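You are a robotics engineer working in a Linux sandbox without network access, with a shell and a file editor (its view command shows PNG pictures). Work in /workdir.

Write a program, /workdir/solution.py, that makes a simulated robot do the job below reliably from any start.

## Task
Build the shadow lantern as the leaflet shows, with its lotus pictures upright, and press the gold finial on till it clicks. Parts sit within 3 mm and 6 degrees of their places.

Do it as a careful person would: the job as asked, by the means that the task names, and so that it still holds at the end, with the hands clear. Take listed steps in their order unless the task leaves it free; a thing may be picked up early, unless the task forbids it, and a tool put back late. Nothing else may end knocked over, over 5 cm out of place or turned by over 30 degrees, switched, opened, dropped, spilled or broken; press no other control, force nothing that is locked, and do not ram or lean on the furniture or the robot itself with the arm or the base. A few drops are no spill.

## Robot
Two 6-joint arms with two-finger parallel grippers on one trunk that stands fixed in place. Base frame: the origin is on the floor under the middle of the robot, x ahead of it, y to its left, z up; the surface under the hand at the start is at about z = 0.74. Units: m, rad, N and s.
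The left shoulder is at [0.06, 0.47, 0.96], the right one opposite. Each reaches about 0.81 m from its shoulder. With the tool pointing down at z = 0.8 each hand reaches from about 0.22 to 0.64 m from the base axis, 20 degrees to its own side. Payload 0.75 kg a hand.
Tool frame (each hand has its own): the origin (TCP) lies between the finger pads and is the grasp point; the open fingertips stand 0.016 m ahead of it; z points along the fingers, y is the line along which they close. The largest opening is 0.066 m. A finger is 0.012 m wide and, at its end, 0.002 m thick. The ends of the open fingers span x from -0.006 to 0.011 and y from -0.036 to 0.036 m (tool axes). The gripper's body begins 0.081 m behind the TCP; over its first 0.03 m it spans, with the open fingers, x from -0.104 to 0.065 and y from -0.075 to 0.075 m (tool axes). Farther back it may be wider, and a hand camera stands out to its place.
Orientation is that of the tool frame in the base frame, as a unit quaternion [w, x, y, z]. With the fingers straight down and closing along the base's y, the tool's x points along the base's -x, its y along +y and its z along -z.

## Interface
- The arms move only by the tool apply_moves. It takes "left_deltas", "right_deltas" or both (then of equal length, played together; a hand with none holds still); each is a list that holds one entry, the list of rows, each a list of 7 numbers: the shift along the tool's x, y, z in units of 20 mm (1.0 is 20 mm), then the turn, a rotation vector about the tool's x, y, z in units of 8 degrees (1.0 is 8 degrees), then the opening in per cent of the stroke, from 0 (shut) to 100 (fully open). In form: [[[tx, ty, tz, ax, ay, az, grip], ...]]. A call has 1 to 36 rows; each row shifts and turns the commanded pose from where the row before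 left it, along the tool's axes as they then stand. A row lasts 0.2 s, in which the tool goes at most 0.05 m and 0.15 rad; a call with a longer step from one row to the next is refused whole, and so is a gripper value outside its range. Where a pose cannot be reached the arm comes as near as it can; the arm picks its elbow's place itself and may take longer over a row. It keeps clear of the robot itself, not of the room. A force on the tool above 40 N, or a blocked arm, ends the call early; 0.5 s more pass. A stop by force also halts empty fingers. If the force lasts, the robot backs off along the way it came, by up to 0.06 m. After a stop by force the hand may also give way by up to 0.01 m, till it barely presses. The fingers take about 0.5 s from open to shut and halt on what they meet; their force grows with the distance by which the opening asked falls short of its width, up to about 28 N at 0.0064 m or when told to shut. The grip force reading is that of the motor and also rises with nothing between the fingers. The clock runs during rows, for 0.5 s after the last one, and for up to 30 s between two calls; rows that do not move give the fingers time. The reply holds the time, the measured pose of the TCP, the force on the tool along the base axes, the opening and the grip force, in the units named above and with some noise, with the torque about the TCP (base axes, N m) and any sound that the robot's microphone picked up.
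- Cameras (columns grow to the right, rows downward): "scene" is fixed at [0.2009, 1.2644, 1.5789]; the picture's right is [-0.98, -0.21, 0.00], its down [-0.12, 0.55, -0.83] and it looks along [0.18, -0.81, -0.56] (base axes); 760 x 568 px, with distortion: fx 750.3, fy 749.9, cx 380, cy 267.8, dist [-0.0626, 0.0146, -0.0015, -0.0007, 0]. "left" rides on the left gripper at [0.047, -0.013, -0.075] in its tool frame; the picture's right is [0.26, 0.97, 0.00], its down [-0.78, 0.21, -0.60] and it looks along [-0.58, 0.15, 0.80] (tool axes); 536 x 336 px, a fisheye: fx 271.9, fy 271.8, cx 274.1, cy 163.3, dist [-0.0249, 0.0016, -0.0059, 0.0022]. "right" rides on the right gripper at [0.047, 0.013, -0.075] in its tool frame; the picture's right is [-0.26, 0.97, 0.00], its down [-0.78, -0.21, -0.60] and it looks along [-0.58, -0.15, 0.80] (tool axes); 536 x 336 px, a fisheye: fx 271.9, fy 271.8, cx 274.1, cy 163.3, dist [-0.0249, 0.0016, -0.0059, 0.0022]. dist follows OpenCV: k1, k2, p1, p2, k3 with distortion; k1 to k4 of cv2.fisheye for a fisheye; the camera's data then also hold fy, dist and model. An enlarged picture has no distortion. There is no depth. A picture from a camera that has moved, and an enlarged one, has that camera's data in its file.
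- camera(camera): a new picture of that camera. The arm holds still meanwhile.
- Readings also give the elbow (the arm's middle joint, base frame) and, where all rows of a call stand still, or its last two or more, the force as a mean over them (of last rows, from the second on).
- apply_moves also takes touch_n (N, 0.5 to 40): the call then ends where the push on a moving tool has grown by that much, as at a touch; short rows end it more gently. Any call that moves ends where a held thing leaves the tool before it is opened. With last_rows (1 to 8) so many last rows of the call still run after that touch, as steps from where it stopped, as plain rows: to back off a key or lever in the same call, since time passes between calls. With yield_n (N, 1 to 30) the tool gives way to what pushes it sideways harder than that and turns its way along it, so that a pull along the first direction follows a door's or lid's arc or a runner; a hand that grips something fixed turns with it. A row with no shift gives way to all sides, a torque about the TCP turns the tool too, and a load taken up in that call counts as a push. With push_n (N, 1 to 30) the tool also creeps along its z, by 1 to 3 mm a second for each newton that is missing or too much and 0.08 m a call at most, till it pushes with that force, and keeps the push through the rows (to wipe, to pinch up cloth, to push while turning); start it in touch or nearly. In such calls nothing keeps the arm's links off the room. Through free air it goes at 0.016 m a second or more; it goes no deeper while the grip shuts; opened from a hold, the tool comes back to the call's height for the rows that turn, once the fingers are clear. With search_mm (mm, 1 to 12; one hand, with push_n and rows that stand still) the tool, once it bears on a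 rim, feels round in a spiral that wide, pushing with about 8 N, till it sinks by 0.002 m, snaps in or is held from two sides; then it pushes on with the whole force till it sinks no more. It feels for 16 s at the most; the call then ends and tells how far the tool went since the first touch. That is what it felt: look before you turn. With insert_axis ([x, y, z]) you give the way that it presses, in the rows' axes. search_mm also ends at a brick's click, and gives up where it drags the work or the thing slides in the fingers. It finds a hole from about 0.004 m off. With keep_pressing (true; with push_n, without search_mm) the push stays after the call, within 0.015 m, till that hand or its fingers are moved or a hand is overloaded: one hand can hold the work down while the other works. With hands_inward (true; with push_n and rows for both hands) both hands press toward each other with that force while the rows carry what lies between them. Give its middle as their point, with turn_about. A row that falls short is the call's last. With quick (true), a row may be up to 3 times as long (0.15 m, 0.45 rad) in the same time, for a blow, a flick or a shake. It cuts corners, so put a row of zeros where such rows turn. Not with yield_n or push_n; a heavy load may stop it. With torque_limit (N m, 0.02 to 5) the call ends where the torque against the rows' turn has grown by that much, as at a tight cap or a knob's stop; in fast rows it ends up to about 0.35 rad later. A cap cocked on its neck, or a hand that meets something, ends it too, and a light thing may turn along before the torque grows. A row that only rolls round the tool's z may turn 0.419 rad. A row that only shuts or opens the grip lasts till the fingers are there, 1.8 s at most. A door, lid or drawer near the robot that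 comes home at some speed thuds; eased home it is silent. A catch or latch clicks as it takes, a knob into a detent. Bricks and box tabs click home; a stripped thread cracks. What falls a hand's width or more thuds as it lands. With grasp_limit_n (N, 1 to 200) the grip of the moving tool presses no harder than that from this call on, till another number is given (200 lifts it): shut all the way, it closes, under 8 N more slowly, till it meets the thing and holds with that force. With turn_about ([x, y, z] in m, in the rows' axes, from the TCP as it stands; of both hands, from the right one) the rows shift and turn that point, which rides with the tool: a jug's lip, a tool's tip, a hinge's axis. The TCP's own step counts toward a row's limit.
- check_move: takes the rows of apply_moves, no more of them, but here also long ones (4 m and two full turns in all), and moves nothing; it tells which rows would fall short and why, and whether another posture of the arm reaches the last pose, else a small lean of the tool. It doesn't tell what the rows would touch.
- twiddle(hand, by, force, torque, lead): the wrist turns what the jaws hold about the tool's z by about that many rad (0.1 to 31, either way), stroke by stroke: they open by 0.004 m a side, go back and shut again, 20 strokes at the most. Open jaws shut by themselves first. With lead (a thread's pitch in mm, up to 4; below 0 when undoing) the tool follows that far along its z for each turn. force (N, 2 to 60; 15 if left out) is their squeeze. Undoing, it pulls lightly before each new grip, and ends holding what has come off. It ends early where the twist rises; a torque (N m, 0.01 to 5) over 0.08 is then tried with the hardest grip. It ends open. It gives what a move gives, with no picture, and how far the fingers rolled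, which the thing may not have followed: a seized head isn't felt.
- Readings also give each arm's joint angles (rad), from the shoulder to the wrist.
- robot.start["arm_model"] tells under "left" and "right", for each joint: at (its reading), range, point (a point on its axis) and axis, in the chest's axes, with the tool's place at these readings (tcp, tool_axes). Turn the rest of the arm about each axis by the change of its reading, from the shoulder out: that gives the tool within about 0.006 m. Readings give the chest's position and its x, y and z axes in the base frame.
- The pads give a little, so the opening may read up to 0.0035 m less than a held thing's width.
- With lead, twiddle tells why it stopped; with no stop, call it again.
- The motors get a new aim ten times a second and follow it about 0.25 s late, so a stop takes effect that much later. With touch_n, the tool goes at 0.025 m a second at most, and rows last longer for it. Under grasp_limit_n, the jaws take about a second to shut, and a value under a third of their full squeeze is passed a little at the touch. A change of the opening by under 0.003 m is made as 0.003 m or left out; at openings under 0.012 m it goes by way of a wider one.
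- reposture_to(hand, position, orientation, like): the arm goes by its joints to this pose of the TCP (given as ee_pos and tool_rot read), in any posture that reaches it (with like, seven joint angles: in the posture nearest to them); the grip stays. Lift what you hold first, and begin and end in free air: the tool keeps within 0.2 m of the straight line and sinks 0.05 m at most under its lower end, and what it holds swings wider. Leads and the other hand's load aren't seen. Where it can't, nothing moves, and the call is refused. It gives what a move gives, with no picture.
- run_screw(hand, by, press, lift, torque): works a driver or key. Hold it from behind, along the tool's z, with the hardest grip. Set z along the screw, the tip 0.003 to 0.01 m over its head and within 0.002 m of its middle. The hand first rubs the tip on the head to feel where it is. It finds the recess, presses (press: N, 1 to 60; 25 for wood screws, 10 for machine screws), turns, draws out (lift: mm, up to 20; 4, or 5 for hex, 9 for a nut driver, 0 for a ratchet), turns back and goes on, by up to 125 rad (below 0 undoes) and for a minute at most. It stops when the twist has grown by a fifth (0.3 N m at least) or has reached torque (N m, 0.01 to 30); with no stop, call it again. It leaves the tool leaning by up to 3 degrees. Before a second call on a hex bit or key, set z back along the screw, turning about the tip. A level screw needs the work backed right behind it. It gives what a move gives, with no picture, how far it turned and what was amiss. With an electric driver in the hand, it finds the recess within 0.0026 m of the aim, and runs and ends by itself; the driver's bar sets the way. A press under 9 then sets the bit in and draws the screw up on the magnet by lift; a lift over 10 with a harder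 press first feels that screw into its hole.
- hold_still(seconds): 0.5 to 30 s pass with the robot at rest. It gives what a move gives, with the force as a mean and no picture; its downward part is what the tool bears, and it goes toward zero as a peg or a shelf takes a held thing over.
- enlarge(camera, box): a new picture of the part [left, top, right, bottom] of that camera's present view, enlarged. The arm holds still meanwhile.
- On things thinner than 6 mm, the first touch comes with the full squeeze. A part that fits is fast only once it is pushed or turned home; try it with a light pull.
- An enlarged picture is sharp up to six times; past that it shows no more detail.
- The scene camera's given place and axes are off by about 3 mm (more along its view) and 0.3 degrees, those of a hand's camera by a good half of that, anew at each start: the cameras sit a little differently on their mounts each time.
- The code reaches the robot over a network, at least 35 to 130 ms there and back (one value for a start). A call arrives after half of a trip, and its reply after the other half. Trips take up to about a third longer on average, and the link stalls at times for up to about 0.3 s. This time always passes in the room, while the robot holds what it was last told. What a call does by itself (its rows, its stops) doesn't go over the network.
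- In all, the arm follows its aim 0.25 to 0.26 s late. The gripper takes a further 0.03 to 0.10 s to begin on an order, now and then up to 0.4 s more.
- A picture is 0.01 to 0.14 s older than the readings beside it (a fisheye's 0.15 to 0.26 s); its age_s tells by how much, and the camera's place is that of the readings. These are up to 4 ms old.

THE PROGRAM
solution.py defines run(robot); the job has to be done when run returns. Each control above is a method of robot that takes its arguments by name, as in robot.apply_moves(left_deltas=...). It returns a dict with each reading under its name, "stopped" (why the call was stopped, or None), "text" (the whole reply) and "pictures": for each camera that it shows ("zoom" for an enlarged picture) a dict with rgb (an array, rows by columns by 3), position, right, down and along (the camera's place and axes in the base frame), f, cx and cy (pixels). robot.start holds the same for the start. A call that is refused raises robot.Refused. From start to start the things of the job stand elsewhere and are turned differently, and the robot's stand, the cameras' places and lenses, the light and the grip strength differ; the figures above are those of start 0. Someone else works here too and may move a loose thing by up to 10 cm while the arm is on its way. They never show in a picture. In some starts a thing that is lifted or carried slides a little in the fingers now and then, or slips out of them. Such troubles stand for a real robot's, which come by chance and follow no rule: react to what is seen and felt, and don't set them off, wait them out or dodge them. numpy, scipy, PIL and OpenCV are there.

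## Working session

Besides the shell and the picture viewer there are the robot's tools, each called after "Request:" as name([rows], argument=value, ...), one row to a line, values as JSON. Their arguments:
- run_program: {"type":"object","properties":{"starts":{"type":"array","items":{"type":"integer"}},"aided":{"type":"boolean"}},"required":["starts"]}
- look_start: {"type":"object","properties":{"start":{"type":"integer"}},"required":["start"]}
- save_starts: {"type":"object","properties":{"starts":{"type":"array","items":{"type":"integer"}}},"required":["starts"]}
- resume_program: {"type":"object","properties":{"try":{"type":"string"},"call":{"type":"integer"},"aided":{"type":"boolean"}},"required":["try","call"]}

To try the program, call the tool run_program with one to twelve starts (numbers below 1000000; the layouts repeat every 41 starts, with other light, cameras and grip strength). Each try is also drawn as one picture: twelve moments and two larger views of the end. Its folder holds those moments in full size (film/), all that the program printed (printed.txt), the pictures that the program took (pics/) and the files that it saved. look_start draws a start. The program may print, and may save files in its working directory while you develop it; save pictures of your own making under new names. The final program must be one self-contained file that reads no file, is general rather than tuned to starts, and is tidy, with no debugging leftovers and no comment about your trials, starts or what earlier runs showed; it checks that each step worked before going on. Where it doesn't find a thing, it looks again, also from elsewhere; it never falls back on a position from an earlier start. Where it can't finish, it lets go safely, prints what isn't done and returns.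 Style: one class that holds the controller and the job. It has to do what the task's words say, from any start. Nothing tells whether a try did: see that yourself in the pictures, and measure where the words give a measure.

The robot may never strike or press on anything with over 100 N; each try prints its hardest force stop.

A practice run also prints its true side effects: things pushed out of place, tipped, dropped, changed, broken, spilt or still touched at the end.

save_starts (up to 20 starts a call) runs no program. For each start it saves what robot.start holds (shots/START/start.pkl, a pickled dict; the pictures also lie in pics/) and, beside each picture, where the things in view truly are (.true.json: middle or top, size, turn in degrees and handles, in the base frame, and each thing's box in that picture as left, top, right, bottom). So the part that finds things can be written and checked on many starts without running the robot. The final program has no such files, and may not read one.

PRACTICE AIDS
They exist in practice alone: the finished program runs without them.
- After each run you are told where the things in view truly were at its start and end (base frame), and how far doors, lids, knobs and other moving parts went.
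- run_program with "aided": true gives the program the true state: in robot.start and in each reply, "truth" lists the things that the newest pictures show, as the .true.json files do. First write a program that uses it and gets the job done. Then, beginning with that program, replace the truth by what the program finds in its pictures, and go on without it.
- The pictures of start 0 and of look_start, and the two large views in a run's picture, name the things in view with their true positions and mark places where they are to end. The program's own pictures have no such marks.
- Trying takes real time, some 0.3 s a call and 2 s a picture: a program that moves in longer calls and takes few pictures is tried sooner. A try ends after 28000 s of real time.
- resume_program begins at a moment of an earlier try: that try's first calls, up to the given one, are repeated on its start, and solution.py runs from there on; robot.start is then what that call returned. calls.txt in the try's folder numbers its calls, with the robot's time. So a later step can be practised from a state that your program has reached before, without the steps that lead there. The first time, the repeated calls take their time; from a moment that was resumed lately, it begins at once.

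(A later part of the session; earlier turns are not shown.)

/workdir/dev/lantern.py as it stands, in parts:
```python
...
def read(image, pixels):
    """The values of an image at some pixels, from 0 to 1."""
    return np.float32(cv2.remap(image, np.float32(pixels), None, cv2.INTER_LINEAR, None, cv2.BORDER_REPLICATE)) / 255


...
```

```bash
cd /workdir; awk 'length>120' dev/lantern.py | wc -l; grep -c "^class " dev/lantern.py; python3 - <<'EOF'
import ast,re,collections
s=open('/workdir/dev/lantern.py').read(); t=ast.parse(s)
names=[]
for n in ast.walk(t):
    if isinstance(n,(ast.FunctionDef,)): names.append(n.name)
for n in t.body:
    if isinstance(n,ast.Assign):
        for x in ast.walk(n.targets[0]):
            if isinstance(x,ast.Name): names.append(x.id)
    if isinstance(n,(ast.Import,ast.ImportFrom)):
        names+= [a.asname or a.name for a in n.names]
print([n for n in names if len(re.findall(r'\b'+n+r'\b',s))<2])
EOF
cd tmp; time OMP_NUM_THREADS=1 timeout 550 python3 t2.py 2>&1 | tail -45
```

```text
0
1
['__init__']
0 ok 488s cpu5
1 ok 480s cpu10
2 ok 476s cpu4
3 ok 500s cpu12
4 ok 523s cpu11| finia Lt5.5 Lt3.8 
5 ok 493s cpu5
6 ok 514s cpu11| tea l Rt3.4 Rt3.2 
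7  "/workdir/dev/lantern.py", line 1428, in via_table
    spots = self.free_spots(part, (0, 90) if may_lie else [0])
  File "/workdir/dev/lantern.py", line 1415, in free_spots
    edge = min(apply(board.found, BOARD.corners)[:, X].min() for board in self.things if board.shape is BOARD)
ValueError: min() iterable argument is empty
 30s cpu1
8 ok 498s cpu5
9 ok 473s cpu5
10 ok 533s cpu16| tea l Rt3.4 Rt3.3 | tea l L4.7 L4.2 
11 ok 505s cpu16| tea l Rt5.3 Rt7.4 | tea l Rt5.3 R4.1 | finia L5.0 L1.1
12 ok 528s cpu19| tea l Lt7.7 Lt5.3 | tea l Rt6.6 Rt5.8 
13 ok 505s cpu12| tea l Lt5.0 Lt4.6 
14 ok 523s cpu14| finia Rt4.3 Rt3.6 
15 ok 532s cpu11| tea l R5.0 R4.4 | draw DT9 | tea l Rt6.1 Rt5.0 
16 ok 516s cpu10| tea l Lt6.1 Lt5.7 | panel R4.1 R2.9 
17 ok 536s cpu18| tea l Rt7.4 Rt7.2 | tea l L5.0 L3.2 
18 ok 531s cpu11| draw DT9 | tea l Rt4.0 Rt3.4 
19 ok 524s cpu17| finia Lt7.1 Lt4.0 
20 ok 507s cpu12| finia Lt5.8 Lt4.6 
21 ok 504s cpu10| finia Lt5.7 Lt4.7 
22 ok 491s cpu5
23 ok 542s cpu15| tea l Rt6.1 Rt5.0 | finia Lt8.2 Lt5.9 
24 ok 492s cpu11
25 ok 492s cpu6
26 ok 532s cpu10| tea l Rt4.2 Rt5.3 
28 ok 474s cpu3| panel R4.3 R3.3 
29 ok 497s cpu5
real	2m28.981s
user	4m48.773s
sys	0m2.537s
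```

```bash
cd /workdir; diff backup/057/solution.py dev/lantern.py
```

```text
1133a1134,1138
>     def is_in_leaflet(self, part):
>         """Whether a part is thought to be where the leaflet stands, whose edges and pictures can look like one."""
>         return any(outside(LEAFLET, apply(inverse(thing.pose), middle(part))) < part.kind.thickness * MM / 3
>                    for thing in self.things if thing.shape is LEAFLET)
> 
1144c1149
<             if score > enough:
---
>             if score > enough and not self.is_in_leaflet(part):
1301c1306
<             board.found = board.pose
---
>             board.found, board.drawn = board.pose, 0.0
1495,1496c1500,1502
<     def is_screened(self, part, board, stretch):
<         """Whether a part is hard to get at, but would be easy if a board were nearer by a stretch that is free."""
---
>     def is_screened(self, part, board, stretch, bearable):
>         """Whether it costs more than is bearable to get at a part, but much less if a board were nearer by a stretch
>         that is free."""
1498c1504
<         if now < 2.2 or stretch < 0.015:
---
>         if now < bearable or stretch < 0.015:
1563c1569
<         """Slides the panel board nearer by a stretch, holding it by one of its panels."""
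---
>         """Slides the panel board nearer by a stretch, or away if that is negative, holding it by one of its panels."""
1569c1575,1576
<         arm, pull = self.arms[side], shift(*-stretch * board.pose[:3, Y])
---
>         arm, nearer = self.arms[side], -board.pose[:3, Y]
>         pull, play = shift(*stretch * nearer), shift(*np.copysign(0.01, stretch) * nearer)
1572c1579
<             self.glide(arm, shift(*-0.01 * board.pose[:3, Y]) @ pull @ tool, 0.003, pause=3)
---
>             self.glide(arm, play @ pull @ tool, 0.003, pause=3)
1576a1584,1585
>             board.drawn += stretch
>         expected = board.pose
1578a1588
>         board.drawn += (board.pose - expected)[:3, 3] @ nearer
1581c1591,1592
<         """Draws the panel board a little nearer if its panels bar the way to a part behind them."""
---
>         """Draws the panel board nearer if its panels bar the way to a part behind them. If it has had to come far,
>         it is slid back before they are used."""
1583,1587c1594,1610
<         if panels and part not in panels and length(middle(part) - middle(panels[0].parent)) < 0.35:
<             board = panels[0].parent
<             stretch = 0.032 - length((board.pose - board.found)[:3, 3])
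<             riders = [thing for thing in self.parts if thing.parent is None and thing is not part
<                       and outside(BOARD, apply(inverse(board.pose), middle(thing) * [1, 1, 0] + [0, 0, 0.745])) < 0.02]
---
>         if not panels or length(middle(part) - middle(panels[0].parent)) > 0.35:
>             return
>         board = panels[0].parent
>         riders = [thing for thing in self.parts if thing.parent is None and thing is not part
>                   and outside(BOARD, apply(inverse(board.pose), middle(thing) * [1, 1, 0] + [0, 0, 0.745])) < 0.02]
>         for rider in riders:
>             attach(rider, board)
>         try:
>             if part in panels:
>                 goals = [0.015] * int(board.drawn > 0.042)
>             else:
>                 goals = [goal for goal, bearable in ((0.032, 2.2), (0.065, 6))
>                          if self.is_screened(part, board, goal - board.drawn, bearable)]
>             if goals:
>                 self.draw_board(min(panels, key=lambda panel: length(middle(panel) - middle(part))
>                                     + 0.05 * self.pick_options(panel).costs.min()), goals[0] - board.drawn)
>         finally:
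1589,1596c1612
<                 attach(rider, board)
<             try:
<                 if self.is_screened(part, board, stretch):
<                     self.draw_board(min(panels, key=lambda panel: length(middle(panel) - middle(part))
<                                         + 0.05 * self.pick_options(panel).costs.min()), stretch)
<             finally:
<                 for rider in riders:
<                     attach(rider, None)
---
>                 attach(rider, None)
1718c1734,1735
<         """Looks whether a part sits in its place, from new sides if in doubt, and makes it a piece of the lantern."""
---
>         """Looks whether a part sits in its place and makes it a piece of the lantern. It is looked at from new sides
>         if in doubt, and always if it is a panel, whose height cannot be told from above."""
1724c1741,1743
<         for enough in 0.7, 0.45:
---
>         is_panel = part.shape is PANEL
>         anchors = [seat.parent] + [other.part for other in self.seats if is_panel and other.name == "post"]
>         for at_a_glance, enough in (not is_panel, 0.7), (False, 0.45):
1726c1745
<             if enough > 0.5:
---
>             if at_a_glance:
1732,1733c1751,1752
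<                                         world(part)[:3, Y] if part.shape is PANEL else None)
<             fit(views, [seat.parent], [(view, spread(1.5, 1.5, 0.3, 0.3)) for view in views], self.things)
---
>                                         world(part)[:3, Y] if is_panel else None)
>             fit(views, anchors, [(view, spread(1.5, 1.5, 0.3, 0.3)) for view in views], self.things)
```

```bash
cd /workdir; cp dev/lantern.py solution.py; mkdir -p backup/062; cp solution.py backup/062/; cp -r src backup/062/; ls runs | tail -3
```

```text
061_start1051
061_start1054
061_start1060
```

Request:
run_program(starts=[1121,1125,1126,1127,1128,1129,1131,1132,1133,1136,1137,1138])

```text
start 1121: the program ran to its end; ended at 1373 s after 637 calls; force stops 0; side effects: none; picture: runs/062_start1121/film.png
truly, at the start (base frame, m): lantern base middle [0.408, 0.057, 0.799], turned -88.0 degrees; lantern post middle [0.444, 0.391, 0.827], turned -93.0 degrees; lantern post middle [0.441, 0.331, 0.827], turned -93.0 degrees; lantern post middle [0.438, 0.271, 0.827], turned -93.0 degrees; lantern post middle [0.436, 0.211, 0.827], turned -93.0 degrees; lantern roof middle [0.294, 0.446, 0.776], turned -41.0 degrees; lotus panel middle [0.394, -0.173, 0.809], turned -96.0 degrees; lotus panel middle [0.379, -0.304, 0.809], turned -96.0 degrees; lotus panel middle [0.464, -0.18, 0.809], turned -96.0 degrees; lotus panel middle [0.449, -0.312, 0.809], turned -96.0 degrees; battery tea light middle [0.221, 0.026, 0.764], turned -30.0 degrees; battery tea light middle [0.223, -0.37, 0.764], turned -20.0 degrees; shadow drum middle [0.22, -0.141, 0.778], turned -25.0 degrees; lantern finial middle [0.202, -0.055, 0.751], turned -149.0 degrees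; lantern panel board middle [0.344, -0.233, 0.753], turned -96.0 degrees; lantern post board middle [0.335, 0.306, 0.753], turned -93.0 degrees
truly, at the end (base frame, m): lantern base middle [0.408, 0.056, 0.799], turned -88.0 degrees; lantern post middle [0.465, 0.003, 0.825], turned -88.0 degrees; lantern post middle [0.356, -0.001, 0.825], turned -178.0 degrees; lantern post middle [0.462, 0.113, 0.825], turned -88.0 degrees; lantern post middle [0.352, 0.109, 0.825], turned -178.0 degrees; lantern roof middle [0.294, 0.446, 0.776], turned -41.0 degrees; lotus panel middle [0.394, -0.173, 0.809], turned -96.0 degrees; lotus panel middle [0.364, -0.471, 0.79], turned -96.0 degrees; lotus panel middle [0.464, -0.18, 0.809], turned -96.0 degrees; lotus panel middle [0.449, -0.312, 0.809], turned -96.0 degrees; battery tea light middle [0.408, 0.084, 0.772], turned 89.0 degrees; battery tea light middle [0.41, 0.029, 0.772], turned -123.0 degrees; shadow drum middle [0.408, 0.056, 0.834], turned -129.0 degrees; lantern finial middle [0.26, 0.302, 0.761], turned 119.0 degrees; lantern post board middle [0.335, 0.306, 0.753], turned -93.0 degrees
Trying again, since the right arm was halted: the panel 3 has slipped out.
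Giving up, since not everything was found on the table.
Not in place: panel, panel, panel, panel, roof, finial.

start 1125: the program ran to its end; ended at 1686 s after 799 calls; force stops 0; side effects: none; picture: runs/062_start1125/film.png
truly, at the start (base frame, m): lantern base middle [0.453, 0.118, 0.799], turned -74.0 degrees; lantern post middle [0.547, 0.499, 0.827], turned -89.0 degrees; lantern post middle [0.547, 0.439, 0.827], turned -89.0 degrees; lantern post middle [0.548, 0.379, 0.827], turned -89.0 degrees; lantern post middle [0.549, 0.319, 0.827], turned -89.0 degrees; lantern roof middle [0.401, 0.392, 0.776], turned 170.0 degrees; lotus panel middle [0.466, -0.092, 0.809], turned -86.0 degrees; lotus panel middle [0.475, -0.223, 0.809], turned -86.0 degrees; lotus panel middle [0.536, -0.087, 0.809], turned -86.0 degrees; lotus panel middle [0.544, -0.219, 0.809], turned -86.0 degrees; battery tea light middle [0.32, 0.023, 0.764], turned -112.0 degrees; battery tea light middle [0.628, -0.113, 0.764], turned -4.0 degrees; shadow drum middle [0.352, -0.24, 0.778], turned 91.0 degrees; lantern finial middle [0.495, 0.556, 0.751], turned 148.0 degrees; lantern panel board middle [0.427, -0.16, 0.753], turned -86.0 degrees; lantern post board middle [0.443, 0.407, 0.753], turned -89.0 degrees
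truly, at the end (base frame, m): lantern base middle [0.454, 0.118, 0.799], turned -74.0 degrees; lantern post middle [0.521, 0.081, 0.825], turned -74.0 degrees; lantern post middle [0.416, 0.05, 0.825], turned -164.0 degrees; lantern post middle [0.491, 0.186, 0.825], turned -164.0 degrees; lantern post middle [0.386, 0.156, 0.825], turned -164.0 degrees; lantern roof middle [0.453, 0.117, 0.914], turned 106.0 degrees; lotus panel middle [0.401, 0.103, 0.827], turned -74.0 degrees; lotus panel middle [0.468, 0.065, 0.827], turned -164.0 degrees; lotus panel middle [0.438, 0.171, 0.827], turned 16.0 degrees; battery tea light middle [0.461, 0.093, 0.771], turned -106.0 degrees; shadow drum middle [0.454, 0.119, 0.834], turned -122.0 degrees; lantern finial middle [0.453, 0.117, 0.949], turned -131.0 degrees; cake box leaflet middle [0.38, -0.701, 0.873], turned 0.0 degrees; lantern post board middle [0.443, 0.408, 0.753], turned -89.0 degrees
The lantern is built.

start 1126: the program ran to its end; ended at 1591 s after 770 calls; force stops 0; side effects: none; picture: runs/062_start1126/film.png
truly, at the start (base frame, m): lantern base middle [0.361, 0.024, 0.799], turned -96.0 degrees; lantern post middle [0.462, 0.405, 0.827], turned -93.0 degrees; lantern post middle [0.459, 0.345, 0.827], turned -93.0 degrees; lantern post middle [0.456, 0.285, 0.827], turned -93.0 degrees; lantern post middle [0.453, 0.225, 0.827], turned -93.0 degrees; lantern roof middle [0.3, 0.468, 0.775], turned 10.0 degrees; lotus panel middle [0.395, -0.155, 0.809], turned -88.0 degrees; lotus panel middle [0.398, -0.287, 0.809], turned -88.0 degrees; lotus panel middle [0.465, -0.153, 0.809], turned -88.0 degrees; lotus panel middle [0.468, -0.285, 0.809], turned -88.0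 degrees; battery tea light middle [0.259, -0.409, 0.764], turned -176.0 degrees; battery tea light middle [0.522, -0.305, 0.764], turned 175.0 degrees; shadow drum middle [0.343, -0.132, 0.778], turned 89.0 degrees; lantern finial middle [0.356, 0.175, 0.753], turned -82.0 degrees; lantern panel board middle [0.353, -0.222, 0.753], turned -88.0 degrees; shadow lantern leaflet middle [0.667, 0.056, 0.873], turned -85.0 degrees
truly, at the end (base frame, m): lantern base middle [0.361, 0.024, 0.799], turned -96.0 degrees; lantern post middle [0.411, -0.037, 0.825], turned -96.0 degrees; lantern post middle [0.422, 0.073, 0.825], turned -96.0 degrees; lantern post middle [0.301, -0.025, 0.825], turned 174.0 degrees; lantern post middle [0.312, 0.084, 0.825], turned 174.0 degrees; lantern roof middle [0.362, 0.024, 0.914], turned -6.0 degrees; lotus panel middle [0.307, 0.029, 0.827], turned -96.0 degrees; lotus panel middle [0.416, 0.018, 0.827], turned -96.0 degrees; lotus panel middle [0.367, 0.078, 0.827], turned 174.0 degrees; lotus panel middle [0.356, -0.03, 0.827], turned 174.0 degrees; battery tea light middle [0.359, -0.004, 0.771], turned 68.0 degrees; shadow drum middle [0.362, 0.024, 0.834], turned 129.0 degrees; lantern finial middle [0.362, 0.024, 0.949], turned 55.0 degrees; lantern post board middle [0.353, 0.32, 0.753], turned -93.0 degrees
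Trying again, since the left arm was halted: the roof 1 has slipped out.
The lantern is built.

start 1127: the program ran to its end; ended at 1623 s after 752 calls; force stops 0; side effects: none; picture: runs/062_start1127/film.png
truly, at the start (base frame, m): lantern base middle [0.349, 0.033, 0.799], turned -85.0 degrees; lantern post middle [0.438, 0.368, 0.827], turned -91.0 degrees; lantern post middle [0.438, 0.308, 0.827], turned -91.0 degrees; lantern post middle [0.437, 0.248, 0.827], turned -91.0 degrees; lantern post middle [0.436, 0.188, 0.827], turned -91.0 degrees; lantern roof middle [0.266, 0.428, 0.775], turned 176.0 degrees; lotus panel middle [0.381, -0.194, 0.809], turned -89.0 degrees; lotus panel middle [0.384, -0.326, 0.809], turned -89.0 degrees; lotus panel middle [0.451, -0.192, 0.809], turned -89.0 degrees; lotus panel middle [0.454, -0.324, 0.809], turned -89.0 degrees; battery tea light middle [0.428, -0.108, 0.764], turned -120.0 degrees; battery tea light middle [0.33, -0.179, 0.773], turned 92.0 degrees; shadow drum middle [0.228, -0.315, 0.778], turned -177.0 degrees; lantern finial middle [0.224, 0.094, 0.751], turned 108.0 degrees; lantern panel board middle [0.339, -0.26, 0.753], turned -89.0 degrees; lantern post board middle [0.332, 0.279, 0.753], turned -91.0 degrees
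truly, at the end (base frame, m): lantern base middle [0.35, 0.032, 0.799], turned -85.0 degrees; lantern post middle [0.41, -0.017, 0.825], turned -84.0 degrees; lantern post middle [0.399, 0.092, 0.825], turned -175.0 degrees; lantern post middle [0.3, -0.028, 0.825], turned -174.0 degrees; lantern post middle [0.29, 0.082, 0.825], turned -174.0 degrees; lantern roof middle [0.35, 0.033, 0.914], turned 96.0 degrees; lotus panel middle [0.296, 0.027, 0.827], turned -85.0 degrees; lotus panel middle [0.404, 0.037, 0.827], turned 95.0 degrees; lotus panel middle [0.345, 0.087, 0.827], turned -174.0 degrees; lotus panel middle [0.355, -0.022, 0.827], turned -175.0 degrees; battery tea light middle [0.347, 0.059, 0.771], turned 20.0 degrees; battery tea light middle [0.353, 0.005, 0.771], turned -178.0 degrees; shadow drum middle [0.349, 0.032, 0.834], turned 85.0 degrees; lantern finial middle [0.35, 0.033, 0.949], turned 143.0 degrees; lantern post board middle [0.332, 0.279, 0.753], turned -91.0 degrees
The lantern is built.

start 1128: the program ran to its end; ended at 1962 s after 914 calls; force stops 0; side effects: none; picture: runs/062_start1128/film.png
truly, at the start (base frame, m): lantern base middle [0.4, 0.075, 0.799], turned -98.0 degrees; lantern post middle [0.498, 0.439, 0.827], turned -89.0 degrees; lantern post middle [0.498, 0.379, 0.827], turned -89.0 degrees; lantern post middle [0.499, 0.319, 0.827], turned -89.0 degrees; lantern post middle [0.5, 0.259, 0.827], turned -89.0 degrees; lantern roof middle [0.35, 0.44, 0.776], turned -41.0 degrees; lotus panel middle [0.422, -0.111, 0.809], turned -89.0 degrees; lotus panel middle [0.425, -0.243, 0.809], turned -89.0 degrees; lotus panel middle [0.492, -0.109, 0.809], turned -89.0 degrees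; lotus panel middle [0.495, -0.241, 0.809], turned -89.0 degrees; battery tea light middle [0.258, -0.109, 0.773], turned 92.0 degrees; battery tea light middle [0.265, 0.026, 0.764], turned 74.0 degrees; shadow drum middle [0.526, -0.399, 0.768], turned -137.0 degrees; lantern finial middle [0.531, 0.178, 0.751], turned -165.0 degrees; lantern panel board middle [0.381, -0.178, 0.753], turned -89.0 degrees
truly, at the end (base frame, m): lantern base middle [0.399, 0.076, 0.799], turned -97.0 degrees; lantern post middle [0.447, 0.014, 0.825], turned -7.0 degrees; lantern post middle [0.461, 0.123, 0.825], turned -97.0 degrees; lantern post middle [0.338, 0.028, 0.825], turned -96.0 degrees; lantern post middle [0.352, 0.137, 0.825], turned -97.0 degrees; lantern roof middle [0.399, 0.074, 0.914], turned -97.0 degrees; lotus panel middle [0.344, 0.082, 0.827], turned -97.0 degrees; lotus panel middle [0.393, 0.021, 0.827], turned 173.0 degrees; lantern finial middle [0.399, 0.074, 0.949], turned 14.0 degrees; lantern post board middle [0.394, 0.347, 0.753], turned -89.0 degrees; cake box leaflet middle [0.33, -0.751, 0.873], turned 0.0 degrees
Trying again, since the left hand has met something.
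The lantern is built.

start 1129: the program ran to its end; ended at 1581 s after 733 calls; force stops 0; side effects: none; picture: runs/062_start1129/film.png
truly, at the start (base frame, m): lantern base middle [0.41, 0.146, 0.799], turned -77.0 degrees; lantern post middle [0.437, 0.484, 0.827], turned -93.0 degrees; lantern post middle [0.434, 0.424, 0.827], turned -93.0 degrees; lantern post middle [0.431, 0.364, 0.827], turned -93.0 degrees; lantern post middle [0.427, 0.304, 0.827], turned -93.0 degrees; lantern roof middle [0.309, 0.505, 0.776], turned 33.0 degrees; lotus panel middle [0.387, -0.058, 0.809], turned -88.0 degrees; lotus panel middle [0.392, -0.19, 0.809], turned -88.0 degrees; lotus panel middle [0.457, -0.056, 0.809], turned -88.0 degrees; lotus panel middle [0.462, -0.188, 0.809], turned -88.0 degrees; battery tea light middle [0.216, 0.086, 0.764], turned -112.0 degrees; battery tea light middle [0.201, -0.036, 0.773], turned 163.0 degrees; shadow drum middle [0.283, -0.339, 0.768], turned 42.0 degrees; lantern finial middle [0.324, 0.328, 0.761], turned 92.0 degrees; lantern panel board middle [0.347, -0.126, 0.753], turned -88.0 degrees; lantern post board middle [0.327, 0.4, 0.753], turned -93.0 degrees
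truly, at the end (base frame, m): lantern base middle [0.409, 0.145, 0.799], turned -77.0 degrees; lantern post middle [0.368, 0.079, 0.825], turned -167.0 degrees; lantern post middle [0.475, 0.104, 0.825], turned -167.0 degrees; lantern post middle [0.45, 0.211, 0.825], turned -167.0 degrees; lantern post middle [0.343, 0.186, 0.825], turned -167.0 degrees; lantern roof middle [0.408, 0.144, 0.914], turned -77.0 degrees; lotus panel middle [0.355, 0.132, 0.827], turned -77.0 degrees; lotus panel middle [0.421, 0.091, 0.827], turned -167.0 degrees; lotus panel middle [0.396, 0.198, 0.827], turned 13.0 degrees; lotus panel middle [0.462, 0.157, 0.827], turned -77.0 degrees; battery tea light middle [0.415, 0.119, 0.771], turned -147.0 degrees; battery tea light middle [0.403, 0.172, 0.771], turned -90.0 degrees; lantern finial middle [0.408, 0.144, 0.949], turned -164.0 degrees; cake box leaflet middle [0.28, -0.701, 0.873], turned 0.0 degrees; lantern post board middle [0.327, 0.4, 0.753], turned -93.0 degrees
The lantern is built.

start 1131: the program ran to its end; ended at 1724 s after 801 calls; force stops 0; side effects: none; picture: runs/062_start1131/film.png
truly, at the start (base frame, m): lantern base middle [0.479, 0.061, 0.799], turned -88.0 degrees; lantern post middle [0.544, 0.425, 0.827], turned -87.0 degrees; lantern post middle [0.548, 0.366, 0.827], turned -87.0 degrees; lantern post middle [0.552, 0.306, 0.827], turned -87.0 degrees; lantern post middle [0.555, 0.246, 0.827], turned -87.0 degrees; lantern roof middle [0.377, 0.445, 0.776], turned 33.0 degrees; lotus panel middle [0.497, -0.214, 0.809], turned -91.0 degrees; lotus panel middle [0.496, -0.346, 0.809], turned -91.0 degrees; lotus panel middle [0.567, -0.214, 0.809], turned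 -91.0 degrees; lotus panel middle [0.566, -0.346, 0.809], turned -91.0 degrees; battery tea light middle [0.314, -0.243, 0.773], turned 171.0 degrees; battery tea light middle [0.404, -0.387, 0.773], turned -180.0 degrees; shadow drum middle [0.326, -0.322, 0.778], turned 51.0 degrees; lantern finial middle [0.369, 0.087, 0.751], turned -40.0 degrees; lantern panel board middle [0.453, -0.279, 0.753], turned -91.0 degrees; lantern post board middle [0.445, 0.329, 0.753], turned -87.0 degrees
truly, at the end (base frame, m): lantern base middle [0.48, 0.061, 0.799], turned -87.0 degrees; lantern post middle [0.537, 0.009, 0.825], turned -87.0 degrees; lantern post middle [0.428, 0.004, 0.825], turned -177.0 degrees; lantern post middle [0.532, 0.118, 0.825], turned -87.0 degrees; lantern post middle [0.422, 0.113, 0.825], turned -177.0 degrees; lantern roof middle [0.48, 0.062, 0.915], turned -87.0 degrees; lotus panel middle [0.483, 0.006, 0.827], turned -177.0 degrees; lotus panel middle [0.477, 0.116, 0.827], turned 3.0 degrees; lotus panel middle [0.425, 0.059, 0.827], turned -87.0 degrees; lantern finial middle [0.48, 0.062, 0.949], turned 44.0 degrees
The lantern is built.

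start 1132: the program ran to its end; ended at 1524 s after 701 calls; force stops 0; side effects: none; picture: runs/062_start1132/film.png
truly, at the start (base frame, m): lantern base middle [0.372, 0.121, 0.799], turned -99.0 degrees; lantern post middle [0.452, 0.519, 0.827], turned -94.0 degrees; lantern post middle [0.447, 0.459, 0.827], turned -94.0 degrees; lantern post middle [0.443, 0.399, 0.827], turned -94.0 degrees; lantern post middle [0.439, 0.34, 0.827], turned -94.0 degrees; lantern roof middle [0.282, 0.516, 0.776], turned 28.0 degrees; lotus panel middle [0.385, -0.082, 0.809], turned -97.0 degrees; lotus panel middle [0.369, -0.213, 0.809], turned -97.0 degrees; lotus panel middle [0.454, -0.09, 0.809], turned -97.0 degrees; lotus panel middle [0.439, -0.221, 0.809], turned -97.0 degrees; battery tea light middle [0.43, -0.007, 0.764], turned -176.0 degrees; battery tea light middle [0.333, -0.023, 0.773], turned -130.0 degrees; shadow drum middle [0.642, -0.177, 0.768], turned 35.0 degrees; lantern finial middle [0.528, 0.503, 0.751], turned 74.0 degrees; lantern panel board middle [0.334, -0.143, 0.753], turned -97.0 degrees; shadow lantern leaflet middle [0.648, 0.123, 0.873], turned -95.0 degrees
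truly, at the end (base frame, m): lantern base middle [0.371, 0.122, 0.799], turned -99.0 degrees; lantern post middle [0.308, 0.076, 0.825], turned 171.0 degrees; lantern post middle [0.417, 0.059, 0.825], turned -99.0 degrees; lantern post middle [0.434, 0.168, 0.825], turned -98.0 degrees; lantern post middle [0.325, 0.185, 0.825], turned -99.0 degrees; lantern roof middle [0.371, 0.121, 0.914], turned -99.0 degrees; lotus panel middle [0.38, 0.175, 0.827], turned -9.0 degrees; lotus panel middle [0.426, 0.114, 0.827], turned -99.0 degrees; lotus panel middle [0.317, 0.129, 0.827], turned -99.0 degrees; lotus panel middle [0.363, 0.068, 0.827], turned -9.0 degrees; battery tea light middle [0.375, 0.148, 0.771], turned 139.0 degrees; battery tea light middle [0.367, 0.094, 0.771], turned 2.0 degrees; shadow drum middle [0.371, 0.122, 0.834], turned 73.0 degrees; lantern finial middle [0.371, 0.121, 0.949], turned 144.0 degrees; cake box leaflet middle [0.28, -0.701, 0.873], turned 0.0 degrees; lantern post board middle [0.34, 0.437, 0.753], turned -94.0 degrees
The lantern is built.

start 1133: the program ran to its end; ended at 1581 s after 764 calls; force stops 0; side effects: none; picture: runs/062_start1133/film.png
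truly, at the start (base frame, m): lantern base middle [0.48, 0.18, 0.799], turned -90.0 degrees; lantern post middle [0.557, 0.498, 0.827], turned -99.0 degrees; lantern post middle [0.548, 0.439, 0.827], turned -99.0 degrees; lantern post middle [0.539, 0.38, 0.827], turned -99.0 degrees; lantern post middle [0.53, 0.32, 0.827], turned -99.0 degrees; lantern roof middle [0.412, 0.586, 0.775], turned 116.0 degrees; lotus panel middle [0.477, -0.018, 0.809], turned -90.0 degrees; lotus panel middle [0.477, -0.15, 0.809], turned -90.0 degrees; lotus panel middle [0.547, -0.017, 0.809], turned -90.0 degrees; lotus panel middle [0.547, -0.149, 0.809], turned -90.0 degrees; battery tea light middle [0.392, -0.251, 0.755], turned -176.0 degrees; battery tea light middle [0.298, -0.162, 0.773], turned 77.0 degrees; shadow drum middle [0.337, 0.167, 0.768], turned 58.0 degrees; lantern finial middle [0.293, 0.319, 0.761], turned -85.0 degrees; lantern panel board middle [0.434, -0.084, 0.753], turned -90.0 degrees; lantern post board middle [0.44, 0.425, 0.753], turned -99.0 degrees
truly, at the end (base frame, m): lantern base middle [0.48, 0.181, 0.799], turned -90.0 degrees; lantern post middle [0.425, 0.236, 0.825], turned -90.0 degrees; lantern post middle [0.535, 0.235, 0.825], turned -90.0 degrees; lantern post middle [0.535, 0.125, 0.825], turned -90.0 degrees; lantern post middle [0.425, 0.126, 0.825], turned -90.0 degrees; lantern roof middle [0.481, 0.18, 0.915], turned 0.0 degrees; lotus panel middle [0.48, 0.235, 0.827], turned 0.0 degrees; lotus panel middle [0.535, 0.18, 0.827], turned -90.0 degrees; lotus panel middle [0.425, 0.18, 0.827], turned -90.0 degrees; lotus panel middle [0.481, 0.125, 0.827], turned 0.0 degrees; shadow drum middle [0.48, 0.18, 0.834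], turned 73.0 degrees; lantern finial middle [0.481, 0.18, 0.949], turned -165.0 degrees; cake box leaflet middle [0.38, -0.651, 0.873], turned 0.0 degrees; lantern post board middle [0.44, 0.425, 0.753], turned -99.0 degrees
The lantern is built.

start 1136: the program ran to its end; ended at 1608 s after 736 calls; force stops 0; side effects: none; picture: runs/062_start1136/film.png
truly, at the start (base frame, m): lantern base middle [0.424, -0.016, 0.799], turned -89.0 degrees; lantern post middle [0.484, 0.319, 0.827], turned -85.0 degrees; lantern post middle [0.488, 0.259, 0.827], turned -85.0 degrees; lantern post middle [0.493, 0.199, 0.827], turned -85.0 degrees; lantern post middle [0.498, 0.139, 0.827], turned -85.0 degrees; lantern roof middle [0.378, 0.361, 0.775], turned -85.0 degrees; lotus panel middle [0.443, -0.224, 0.809], turned -90.0 degrees; lotus panel middle [0.443, -0.356, 0.809], turned -90.0 degrees; lotus panel middle [0.513, -0.224, 0.809], turned -90.0 degrees; lotus panel middle [0.513, -0.356, 0.809], turned -90.0 degrees; battery tea light middle [0.256, -0.133, 0.764], turned 136.0 degrees; battery tea light middle [0.297, -0.218, 0.773], turned -109.0 degrees; shadow drum middle [0.258, -0.467, 0.768], turned 135.0 degrees; lantern finial middle [0.344, 0.222, 0.761], turned 36.0 degrees; lantern panel board middle [0.4, -0.29, 0.753], turned -90.0 degrees; lantern post board middle [0.386, 0.221, 0.753], turned -85.0 degrees
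truly, at the end (base frame, m): lantern base middle [0.425, -0.015, 0.799], turned -89.0 degrees; lantern post middle [0.479, 0.04, 0.825], turned 2.0 degrees; lantern post middle [0.481, -0.069, 0.825], turned -180.0 degrees; lantern post middle [0.369, 0.038, 0.825], turned -179.0 degrees; lantern post middle [0.371, -0.072, 0.825], turned -178.0 degrees; lantern roof middle [0.424, -0.016, 0.914], turned 91.0 degrees; lotus panel middle [0.423, 0.039, 0.827], turned -179.0 degrees; lotus panel middle [0.48, -0.014, 0.827], turned 91.0 degrees; lotus panel middle [0.425, -0.07, 0.827], turned -179.0 degrees; lotus panel middle [0.37, -0.016, 0.827], turned -89.0 degrees; lantern finial middle [0.424, -0.016, 0.949], turned 170.0 degrees
The lantern is built.

start 1137: the program ran to its end; ended at 1577 s after 723 calls; force stops 0; side effects: none; picture: runs/062_start1137/film.png
truly, at the start (base frame, m): lantern base middle [0.399, 0.057, 0.799], turned -75.0 degrees; lantern post middle [0.427, 0.435, 0.827], turned -84.0 degrees; lantern post middle [0.433, 0.375, 0.827], turned -84.0 degrees; lantern post middle [0.44, 0.315, 0.827], turned -84.0 degrees; lantern post middle [0.446, 0.256, 0.827], turned -84.0 degrees; lantern roof middle [0.273, 0.373, 0.776], turned -84.0 degrees; lotus panel middle [0.386, -0.163, 0.809], turned -90.0 degrees; lotus panel middle [0.386, -0.295, 0.809], turned -90.0 degrees; lotus panel middle [0.456, -0.163, 0.809], turned -90.0 degrees; lotus panel middle [0.456, -0.295, 0.809], turned -90.0 degrees; battery tea light middle [0.267, -0.06, 0.764], turned -20.0 degrees; battery tea light middle [0.35, -0.322, 0.773], turned 63.0 degrees; shadow drum middle [0.282, -0.261, 0.778], turned 89.0 degrees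; lantern finial middle [0.376, 0.232, 0.761], turned 117.0 degrees; lantern panel board middle [0.343, -0.229, 0.753], turned -90.0 degrees; shadow lantern leaflet middle [0.646, 0.009, 0.873], turned -96.0 degrees
truly, at the end (base frame, m): lantern base middle [0.4, 0.055, 0.799], turned -75.0 degrees; lantern post middle [0.467, 0.016, 0.825], turned -75.0 degrees; lantern post middle [0.36, -0.012, 0.825], turned -166.0 degrees; lantern post middle [0.439, 0.122, 0.825], turned -165.0 degrees; lantern post middle [0.333, 0.094, 0.825], turned -165.0 degrees; lantern roof middle [0.399, 0.055, 0.914], turned 14.0 degrees; lotus panel middle [0.347, 0.041, 0.827], turned -75.0 degrees; lotus panel middle [0.414, 0.002, 0.827], turned -165.0 degrees; lotus panel middle [0.386, 0.108, 0.827], turned -166.0 degrees; lotus panel middle [0.453, 0.069, 0.827], turned -75.0 degrees; battery tea light middle [0.392, 0.081, 0.771], turned -5.0 degrees; battery tea light middle [0.407, 0.03, 0.771], turned 157.0 degrees; shadow drum middle [0.4, 0.055, 0.834], turned -137.0 degrees; lantern finial middle [0.399, 0.055, 0.949], turned 64.0 degrees; lantern post board middle [0.332, 0.334, 0.753], turned -84.0 degrees
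The lantern is built.

start 1138: the program ran to its end; ended at 1518 s after 729 calls; force stops 0; side effects: none; picture: runs/062_start1138/film.png
truly, at the start (base frame, m): lantern base middle [0.389, 0.055, 0.799], turned -100.0 degrees; lantern post middle [0.456, 0.424, 0.827], turned -92.0 degrees; lantern post middle [0.454, 0.364, 0.827], turned -92.0 degrees; lantern post middle [0.452, 0.304, 0.827], turned -92.0 degrees; lantern post middle [0.45, 0.244, 0.827], turned -92.0 degrees; lantern roof middle [0.308, 0.482, 0.775], turned 160.0 degrees; lotus panel middle [0.383, -0.195, 0.809], turned -87.0 degrees; lotus panel middle [0.391, -0.327, 0.809], turned -87.0 degrees; lotus panel middle [0.453, -0.191, 0.809], turned -87.0 degrees; lotus panel middle [0.461, -0.323, 0.809], turned -87.0 degrees; battery tea light middle [0.211, -0.397, 0.773], turned -61.0 degrees; battery tea light middle [0.241, -0.229, 0.773], turned 165.0 degrees; shadow drum middle [0.218, -0.057, 0.768], turned 80.0 degrees; lantern finial middle [0.202, 0.27, 0.761], turned 51.0 degrees; lantern panel board middle [0.344, -0.263, 0.753], turned -87.0 degrees; lantern post board middle [0.348, 0.338, 0.753], turned -92.0 degrees
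truly, at the end (base frame, m): lantern base middle [0.391, 0.054, 0.799], turned -100.0 degrees; lantern post middle [0.436, -0.01, 0.825], turned -10.0 degrees; lantern post middle [0.455, 0.098, 0.825], turned -100.0 degrees; lantern post middle [0.327, 0.009, 0.825], turned 170.0 degrees; lantern post middle [0.347, 0.118, 0.825], turned -100.0 degrees; lantern roof middle [0.39, 0.053, 0.914], turned -100.0 degrees; lotus panel middle [0.381, 0.0, 0.827], turned 170.0 degrees; lotus panel middle [0.445, 0.044, 0.827], turned 80.0 degrees; lotus panel middle [0.337, 0.063, 0.827], turned -100.0 degrees; lotus panel middle [0.401, 0.107, 0.827], turned -10.0 degrees; battery tea light middle [0.387, 0.027, 0.771], turned -159.0 degrees; battery tea light middle [0.395, 0.08, 0.771], turned -7.0 degrees; shadow drum middle [0.39, 0.054, 0.834], turned 20.0 degrees; lantern finial middle [0.39, 0.053, 0.949], turned -172.0 degrees; lantern post board middle [0.348, 0.338, 0.753], turned -92.0 degrees
The lantern is built.
```

```bash
cd /workdir; cmp solution.py dev/lantern.py && echo same; cat tmp/ends2.py; cat tmp/up.py; ls runs/062_start1121 runs/062_start1121/pics | head -20; ls runs/062_start1121/pics | tail -5; tail -75 runs/062_start1121/calls.txt | cut -c1-170
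```

```text
same
import sys,glob,json,cv2,numpy as np,os
P={978:(.497,.039),959:(.551,.057),952:(.509,.105),956:(.494,.073),943:(.518,.156),954:(.435,-.002),958:(.502,.085),966:(.415,.112),971:(.474,.042),975:(.432,.178),982:(.429,.107)}
ims=[]
for s,(x,y) in P.items():
    d='/workdir/runs/057_start%d'%s
    m=json.load(open(d+'/pics/000_scene.json')); im=cv2.imread(sorted(glob.glob(d+'/film/11_*'))[0])
    v=np.array([x,y,.85])-m['position']; z=v@m['along']; u=m['cx']+m['f']*(v@m['right'])/z; w=m['cy']+m['f']*(v@m['down'])/z
    k=im.shape[1]/cv2.imread(d+'/pics/000_scene.png').shape[1]
    r=int(.125*m['f']/z*k); c=cv2.getRectSubPix(im,(2*r,2*r),(u*k,w*k)); c=cv2.resize(c,(400,400),interpolation=cv2.INTER_CUBIC)
    cv2.putText(c,str(s),(5,20),0,.6,(0,255,0),2); ims.append(c)
ims+=[ims[0]*0]*(-len(ims)%4)
cv2.imwrite('/workdir/tmp/m.png',np.vstack([np.hstack(ims[i:i+4]) for i in range(0,len(ims),4)]))
import sys,glob,json,cv2,numpy as np,os
d='/workdir/runs/'+sys.argv[1]; cols=int(sys.argv[2]); S=int(sys.argv[3]); ims=[]
ids=[]
allp=sorted(int(os.path.basename(f).split('_')[0]) for f in glob.glob(d+'/pics/*_zoom.png'))
for a in sys.argv[4:]:
    lo,hi=(a.split('-')*2)[:2]; ids+=[i for i in allp if int(lo)<=i<=int(hi)]
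for i in ids:
    f=d+'/pics/%03d_zoom.png'%i; m=json.load(open(f[:-3]+'json')); im=cv2.imread(f); h,w=im.shape[:2]
    M=cv2.getRotationMatrix2D((w/2,h/2),np.degrees(np.arctan2(m['right'][2],-m['down'][2])),S/max(h,w)); M[:,2]+=[S/2-w/2,S/2-h/2]
    o=cv2.warpAffine(cv2.GaussianBlur(im,(0,0),.4*max(h,w)/S),M,(S,S)); cv2.putText(o,str(i),(5,20),0,.6,(0,255,0),2); ims.append(o)
ims+=[ims[0]*0]*(-len(ims)%cols)
cv2.imwrite('/workdir/tmp/m.png',np.vstack([np.hstack(ims[i:i+cols]) for i in range(0,len(ims),cols)]))
runs/062_start1121:
calls.txt
film
film.png
pics
printed.txt
solution.py

runs/062_start1121/pics:
000_left.json
000_left.png
000_right.json
000_right.png
000_scene.json
000_scene.png
006_zoom.json
006_zoom.png
009_zoom.json
009_zoom.png
011_zoom.json
684_zoom.png
686_zoom.json
686_zoom.png
688_zoom.json
688_zoom.png
563 1231.1 s enlarge
564 1231.3 s enlarge
565 1236.4 s apply_moves
566 1236.5 s enlarge
567 1236.7 s enlarge
568 1240.6 s apply_moves
569 1246.0 s apply_moves
570 1246.2 s enlarge
571 1246.3 s enlarge
572 1249.8 s apply_moves
573 1249.9 s enlarge
574 1250.1 s enlarge
575 1254.9 s apply_moves
576 1255.0 s enlarge
577 1255.2 s enlarge
578 1258.0 s apply_moves
579 1258.2 s enlarge
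580 1258.3 s enlarge
581 1261.6 s apply_moves
582 1261.8 s enlarge
583 1261.9 s enlarge
584 1265.3 s apply_moves
585 1265.5 s enlarge
586 1270.1 s apply_moves
587 1270.2 s enlarge
588 1275.5 s apply_moves
589 1275.6 s enlarge
590 1282.9 s apply_moves
591 1283.1 s enlarge
592 1287.9 s apply_moves
593 1293.3 s apply_moves
594 1293.5 s enlarge
595 1293.6 s enlarge
596 1296.6 s apply_moves
597 1296.8 s enlarge
598 1296.9 s enlarge
599 1301.3 s apply_moves
600 1301.5 s enlarge
601 1301.6 s enlarge
602 1304.7 s apply_moves
603 1304.8 s enlarge
604 1305.0 s enlarge
605 1308.1 s apply_moves
606 1308.2 s enlarge
607 1308.4 s enlarge
608 1310.9 s apply_moves
609 1317.9 s apply_moves
610 1318.0 s enlarge
611 1318.2 s enlarge
612 1326.2 s apply_moves
613 1328.0 s apply_moves
614 1328.2 s enlarge
615 1328.3 s enlarge
616 1331.1 s apply_moves
617 1331.2 s enlarge
618 1331.4 s enlarge
619 1335.2 s apply_moves
620 1335.4 s enlarge
621 1335.5 s enlarge
622 1340.2 s apply_moves
623 1340.3 s enlarge
624 1340.5 s enlarge
625 1344.2 s apply_moves
626 1344.4 s enlarge
627 1350.7 s apply_moves
628 1350.9 s enlarge
629 1355.6 s apply_moves
630 1355.7 s enlarge
631 1363.2 s apply_moves
632 1363.3 s enlarge
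633 1365.5 s apply_moves
634 1366.6 s apply_moves
635 1367.8 s apply_moves
636 1368.9 s apply_moves
637 1372.7 s apply_moves
```

View /workdir/runs/062_start1121/film.png

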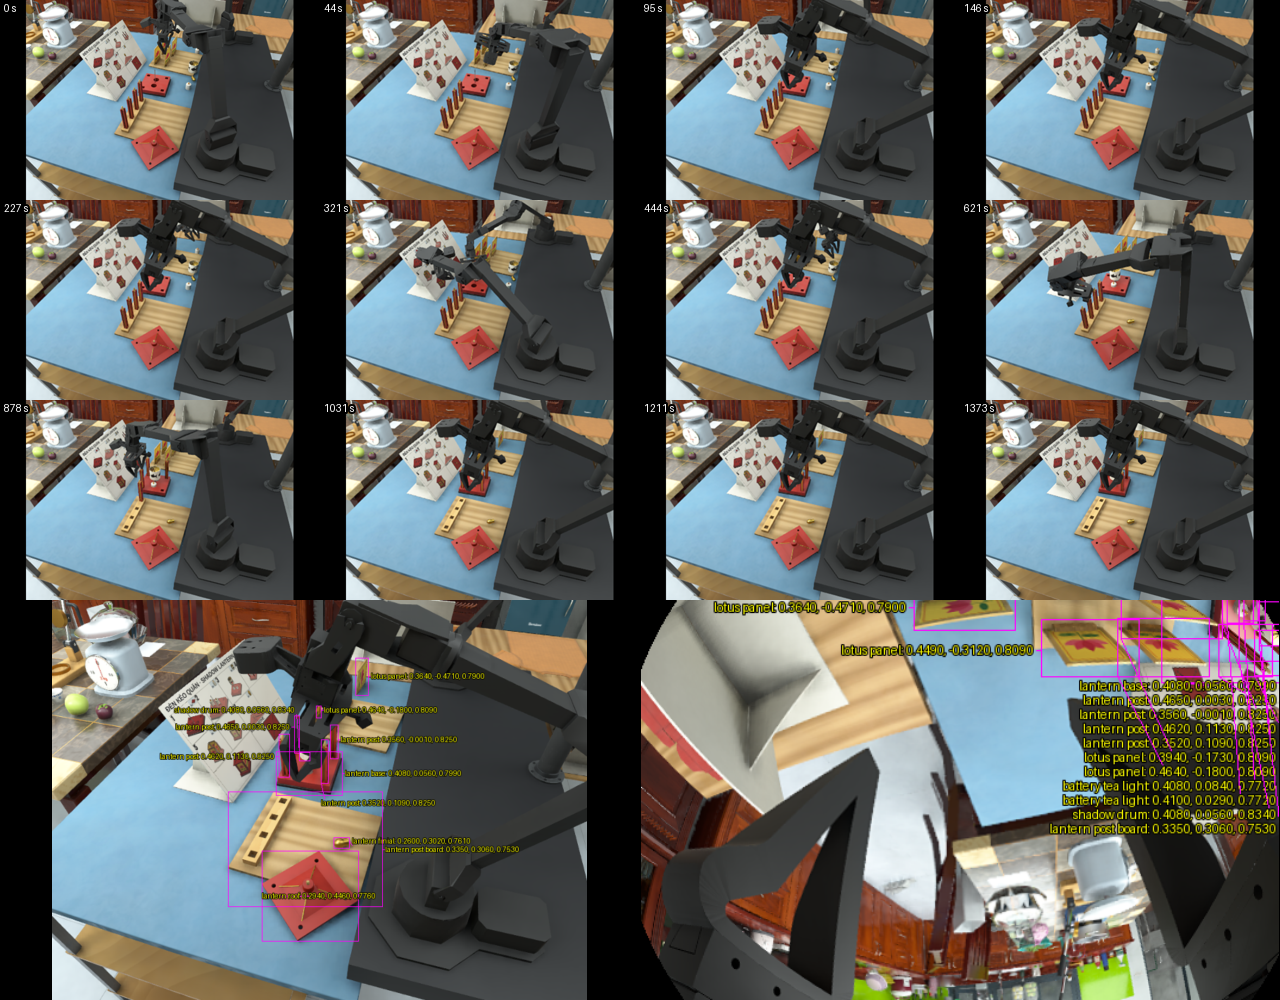

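```bash
cd /workdir; cat runs/062_start1121/printed.txt; awk '$2>960 && $2<1130' runs/062_start1121/calls.txt | tr '\n' ';' | sed 's/apply_moves/mv/g; s/enlarge/Z/g; s/ s / /g'; echo; grep -n "    def " src/e_survey.py src/g_job.py src/d_motion.py; ls runs/062_start1121/film
```

```text
Trying again, since the right arm was halted: the panel 3 has slipped out.
Giving up, since not everything was found on the table.
Not in place: panel, panel, panel, panel, roof, finial.
426 961.8 mv;427 961.9 Z;428 964.5 mv;429 965.5 mv;430 968.0 mv;431 970.4 mv;432 971.7 mv;433 972.7 mv;434 974.4 mv;435 976.0 mv;436 976.9 reposture_to;437 978.1 mv;438 979.2 mv;439 980.7 mv;440 981.9 mv;441 983.0 mv;442 987.3 mv;443 988.5 mv;444 991.9 mv;445 992.0 Z;446 998.1 mv;447 998.3 Z;448 1006.2 mv;449 1007.9 mv;450 1010.8 mv;451 1010.9 Z;452 1017.3 mv;453 1017.5 Z;454 1021.4 mv;455 1021.5 Z;456 1024.7 mv;457 1024.8 Z;458 1031.1 mv;459 1031.2 Z;460 1034.8 mv;461 1035.0 Z;462 1040.0 mv;463 1040.2 Z;464 1044.0 mv;465 1050.0 mv;466 1050.2 Z;467 1050.4 Z;468 1055.3 mv;469 1055.4 Z;470 1055.6 Z;471 1058.6 mv;472 1058.8 Z;473 1058.9 Z;474 1061.8 mv;475 1062.0 Z;476 1062.1 Z;477 1066.0 mv;478 1066.2 Z;479 1066.4 Z;480 1070.5 mv;481 1075.9 mv;482 1076.1 Z;483 1076.2 Z;484 1079.4 mv;485 1079.6 Z;486 1079.8 Z;487 1083.5 mv;488 1083.7 Z;489 1083.8 Z;490 1088.3 mv;491 1088.5 Z;492 1088.6 Z;493 1092.2 mv;494 1092.3 Z;495 1092.5 Z;496 1096.2 mv;497 1096.3 Z;498 1101.2 mv;499 1101.3 Z;500 1104.7 mv;501 1104.9 Z;502 1110.9 mv;503 1111.0 Z;504 1116.3 mv;505 1121.6 mv;506 1121.7 Z;507 1121.8 Z;508 1126.3 mv;509 1126.4 Z;510 1126.6 Z;511 1129.8 mv;512 1129.9 Z;
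src/e_survey.py:4:    def sight_base(self, view, doubt):
src/e_survey.py:20:    def adjust(self, sightings):
src/e_survey.py:27:        def misses(values):
src/e_survey.py:45:    def gather_sightings(self, arm, sightings, count):
src/e_survey.py:71:    def calibrate(self):
src/e_survey.py:86:    def overview(self):
src/e_survey.py:95:            def gain(cameras):
src/e_survey.py:110:    def floor(self, points):
src/e_survey.py:120:    def spots(self, views, cue, count):
src/e_survey.py:123:    def find(self, part, views):
src/e_survey.py:134:    def find_board(self, views, kind, rack_shape, slots):
src/e_survey.py:153:    def find_leaflet(self, views):
src/e_survey.py:161:    def relocate(self, thing):
src/e_survey.py:174:    def take_stock(self):
src/g_job.py:4:    def forget(self, part):
src/g_job.py:10:    def search(self, part):
src/g_job.py:26:    def still_there(self, arm, part):
src/g_job.py:32:    def take_hold(self, arm, part, tool):
src/g_job.py:50:    def pick(self, part, seat):
src/g_job.py:57:    def draw_board(self, panel, stretch):
src/g_job.py:79:    def make_room(self, part):
src/g_job.py:103:    def fit_load(self, views, part, carriers, enough):
src/g_job.py:124:    def sight_load(self, arm, seat, count, enough=0.45):
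src/g_job.py:143:    def hand_over(self, giver, way):
src/g_job.py:159:    def place(self, arm, way):
src/g_job.py:167:        def tool(height=0.0):
src/g_job.py:170:        def looks_right(height, guided, count):
src/g_job.py:178:        def goes_down(height, step, guided):
src/g_job.py:212:    def press(self, arm, tool):
src/g_job.py:222:    def check_seat(self, part, seat):
src/g_job.py:250:    def lift_clear(self, arm):
src/g_job.py:263:    def recover(self):
src/g_job.py:269:    def advance(self, part, seat):
src/g_job.py:287:    def install(self, seat):
src/g_job.py:305:    def inspect_posts(self):
src/g_job.py:312:    def build(self):
src/g_job.py:314:        def rank(seat):
src/g_job.py:329:    def put_aside(self, arm):
src/g_job.py:343:    def withdraw(self):
src/g_job.py:354:    def run(self):
src/d_motion.py:6:    def __init__(self, robot):
src/d_motion.py:29:    def note(self, reply):
src/d_motion.py:42:    def other(self, arm):
src/d_motion.py:45:    def nearest(self, point):
src/d_motion.py:48:    def bodies(self, arm, joints=None):
src/d_motion.py:54:    def obstacles(self, *ignored):
src/d_motion.py:58:    def room(self, arm, postures):
src/d_motion.py:71:    def synchronise(self, arm):
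src/d_motion.py:83:    def play(self, arm, tools, **options):
src/d_motion.py:99:    def follow(self, arm, path, pause=1, **options):
src/d_motion.py:113:    def route(self, arm, goal, margin):
src/d_motion.py:124:        def free(postures):
src/d_motion.py:150:    def travel(self, arm, goal, pause=0):
src/d_motion.py:158:    def reach(self, arm, joints):
src/d_motion.py:162:    def park(self, arm):
src/d_motion.py:166:    def glide(self, arm, tool, step=0.005, pause=1):
src/d_motion.py:174:    def learn(self, arm, gain):
src/d_motion.py:179:    def settle(self, arm, tool, start, points=np.zeros(3), least=1):
src/d_motion.py:194:    def wiggle(self, arm):
src/d_motion.py:199:    def lower(self, arm, tool, step):
src/d_motion.py:214:    def open_fingers(self, arm, width):
src/d_motion.py:221:    def grip(self, arm, part):
src/d_motion.py:236:    def release(self, arm):
src/d_motion.py:244:    def enlarge(self, arm, left, top, size):
src/d_motion.py:251:    def snap(self, arm, points):
src/d_motion.py:259:    def panorama(self, arm):
src/d_motion.py:264:    def vantage(self, arm, points, distance, slopes, merit=None, ignored=()):
src/d_motion.py:290:    def look_round(self, arm, focus, frame, distance, slopes, count, ignored, facing=None):
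src/d_motion.py:295:        def merit(cameras, postures):
src/d_motion.py:305:    def locate(self, views, things, poses, radius, slack, tries=2):
src/d_motion.py:326:    def is_in_leaflet(self, part):
src/d_motion.py:331:    def examine(self, part, poses, radius):
00_0s.png
01_44s.png
02_95s.png
03_146s.png
04_227s.png
05_321s.png
06_444s.png
07_621s.png
08_878s.png
09_1031s.png
10_1211s.png
11_1373s.png
```

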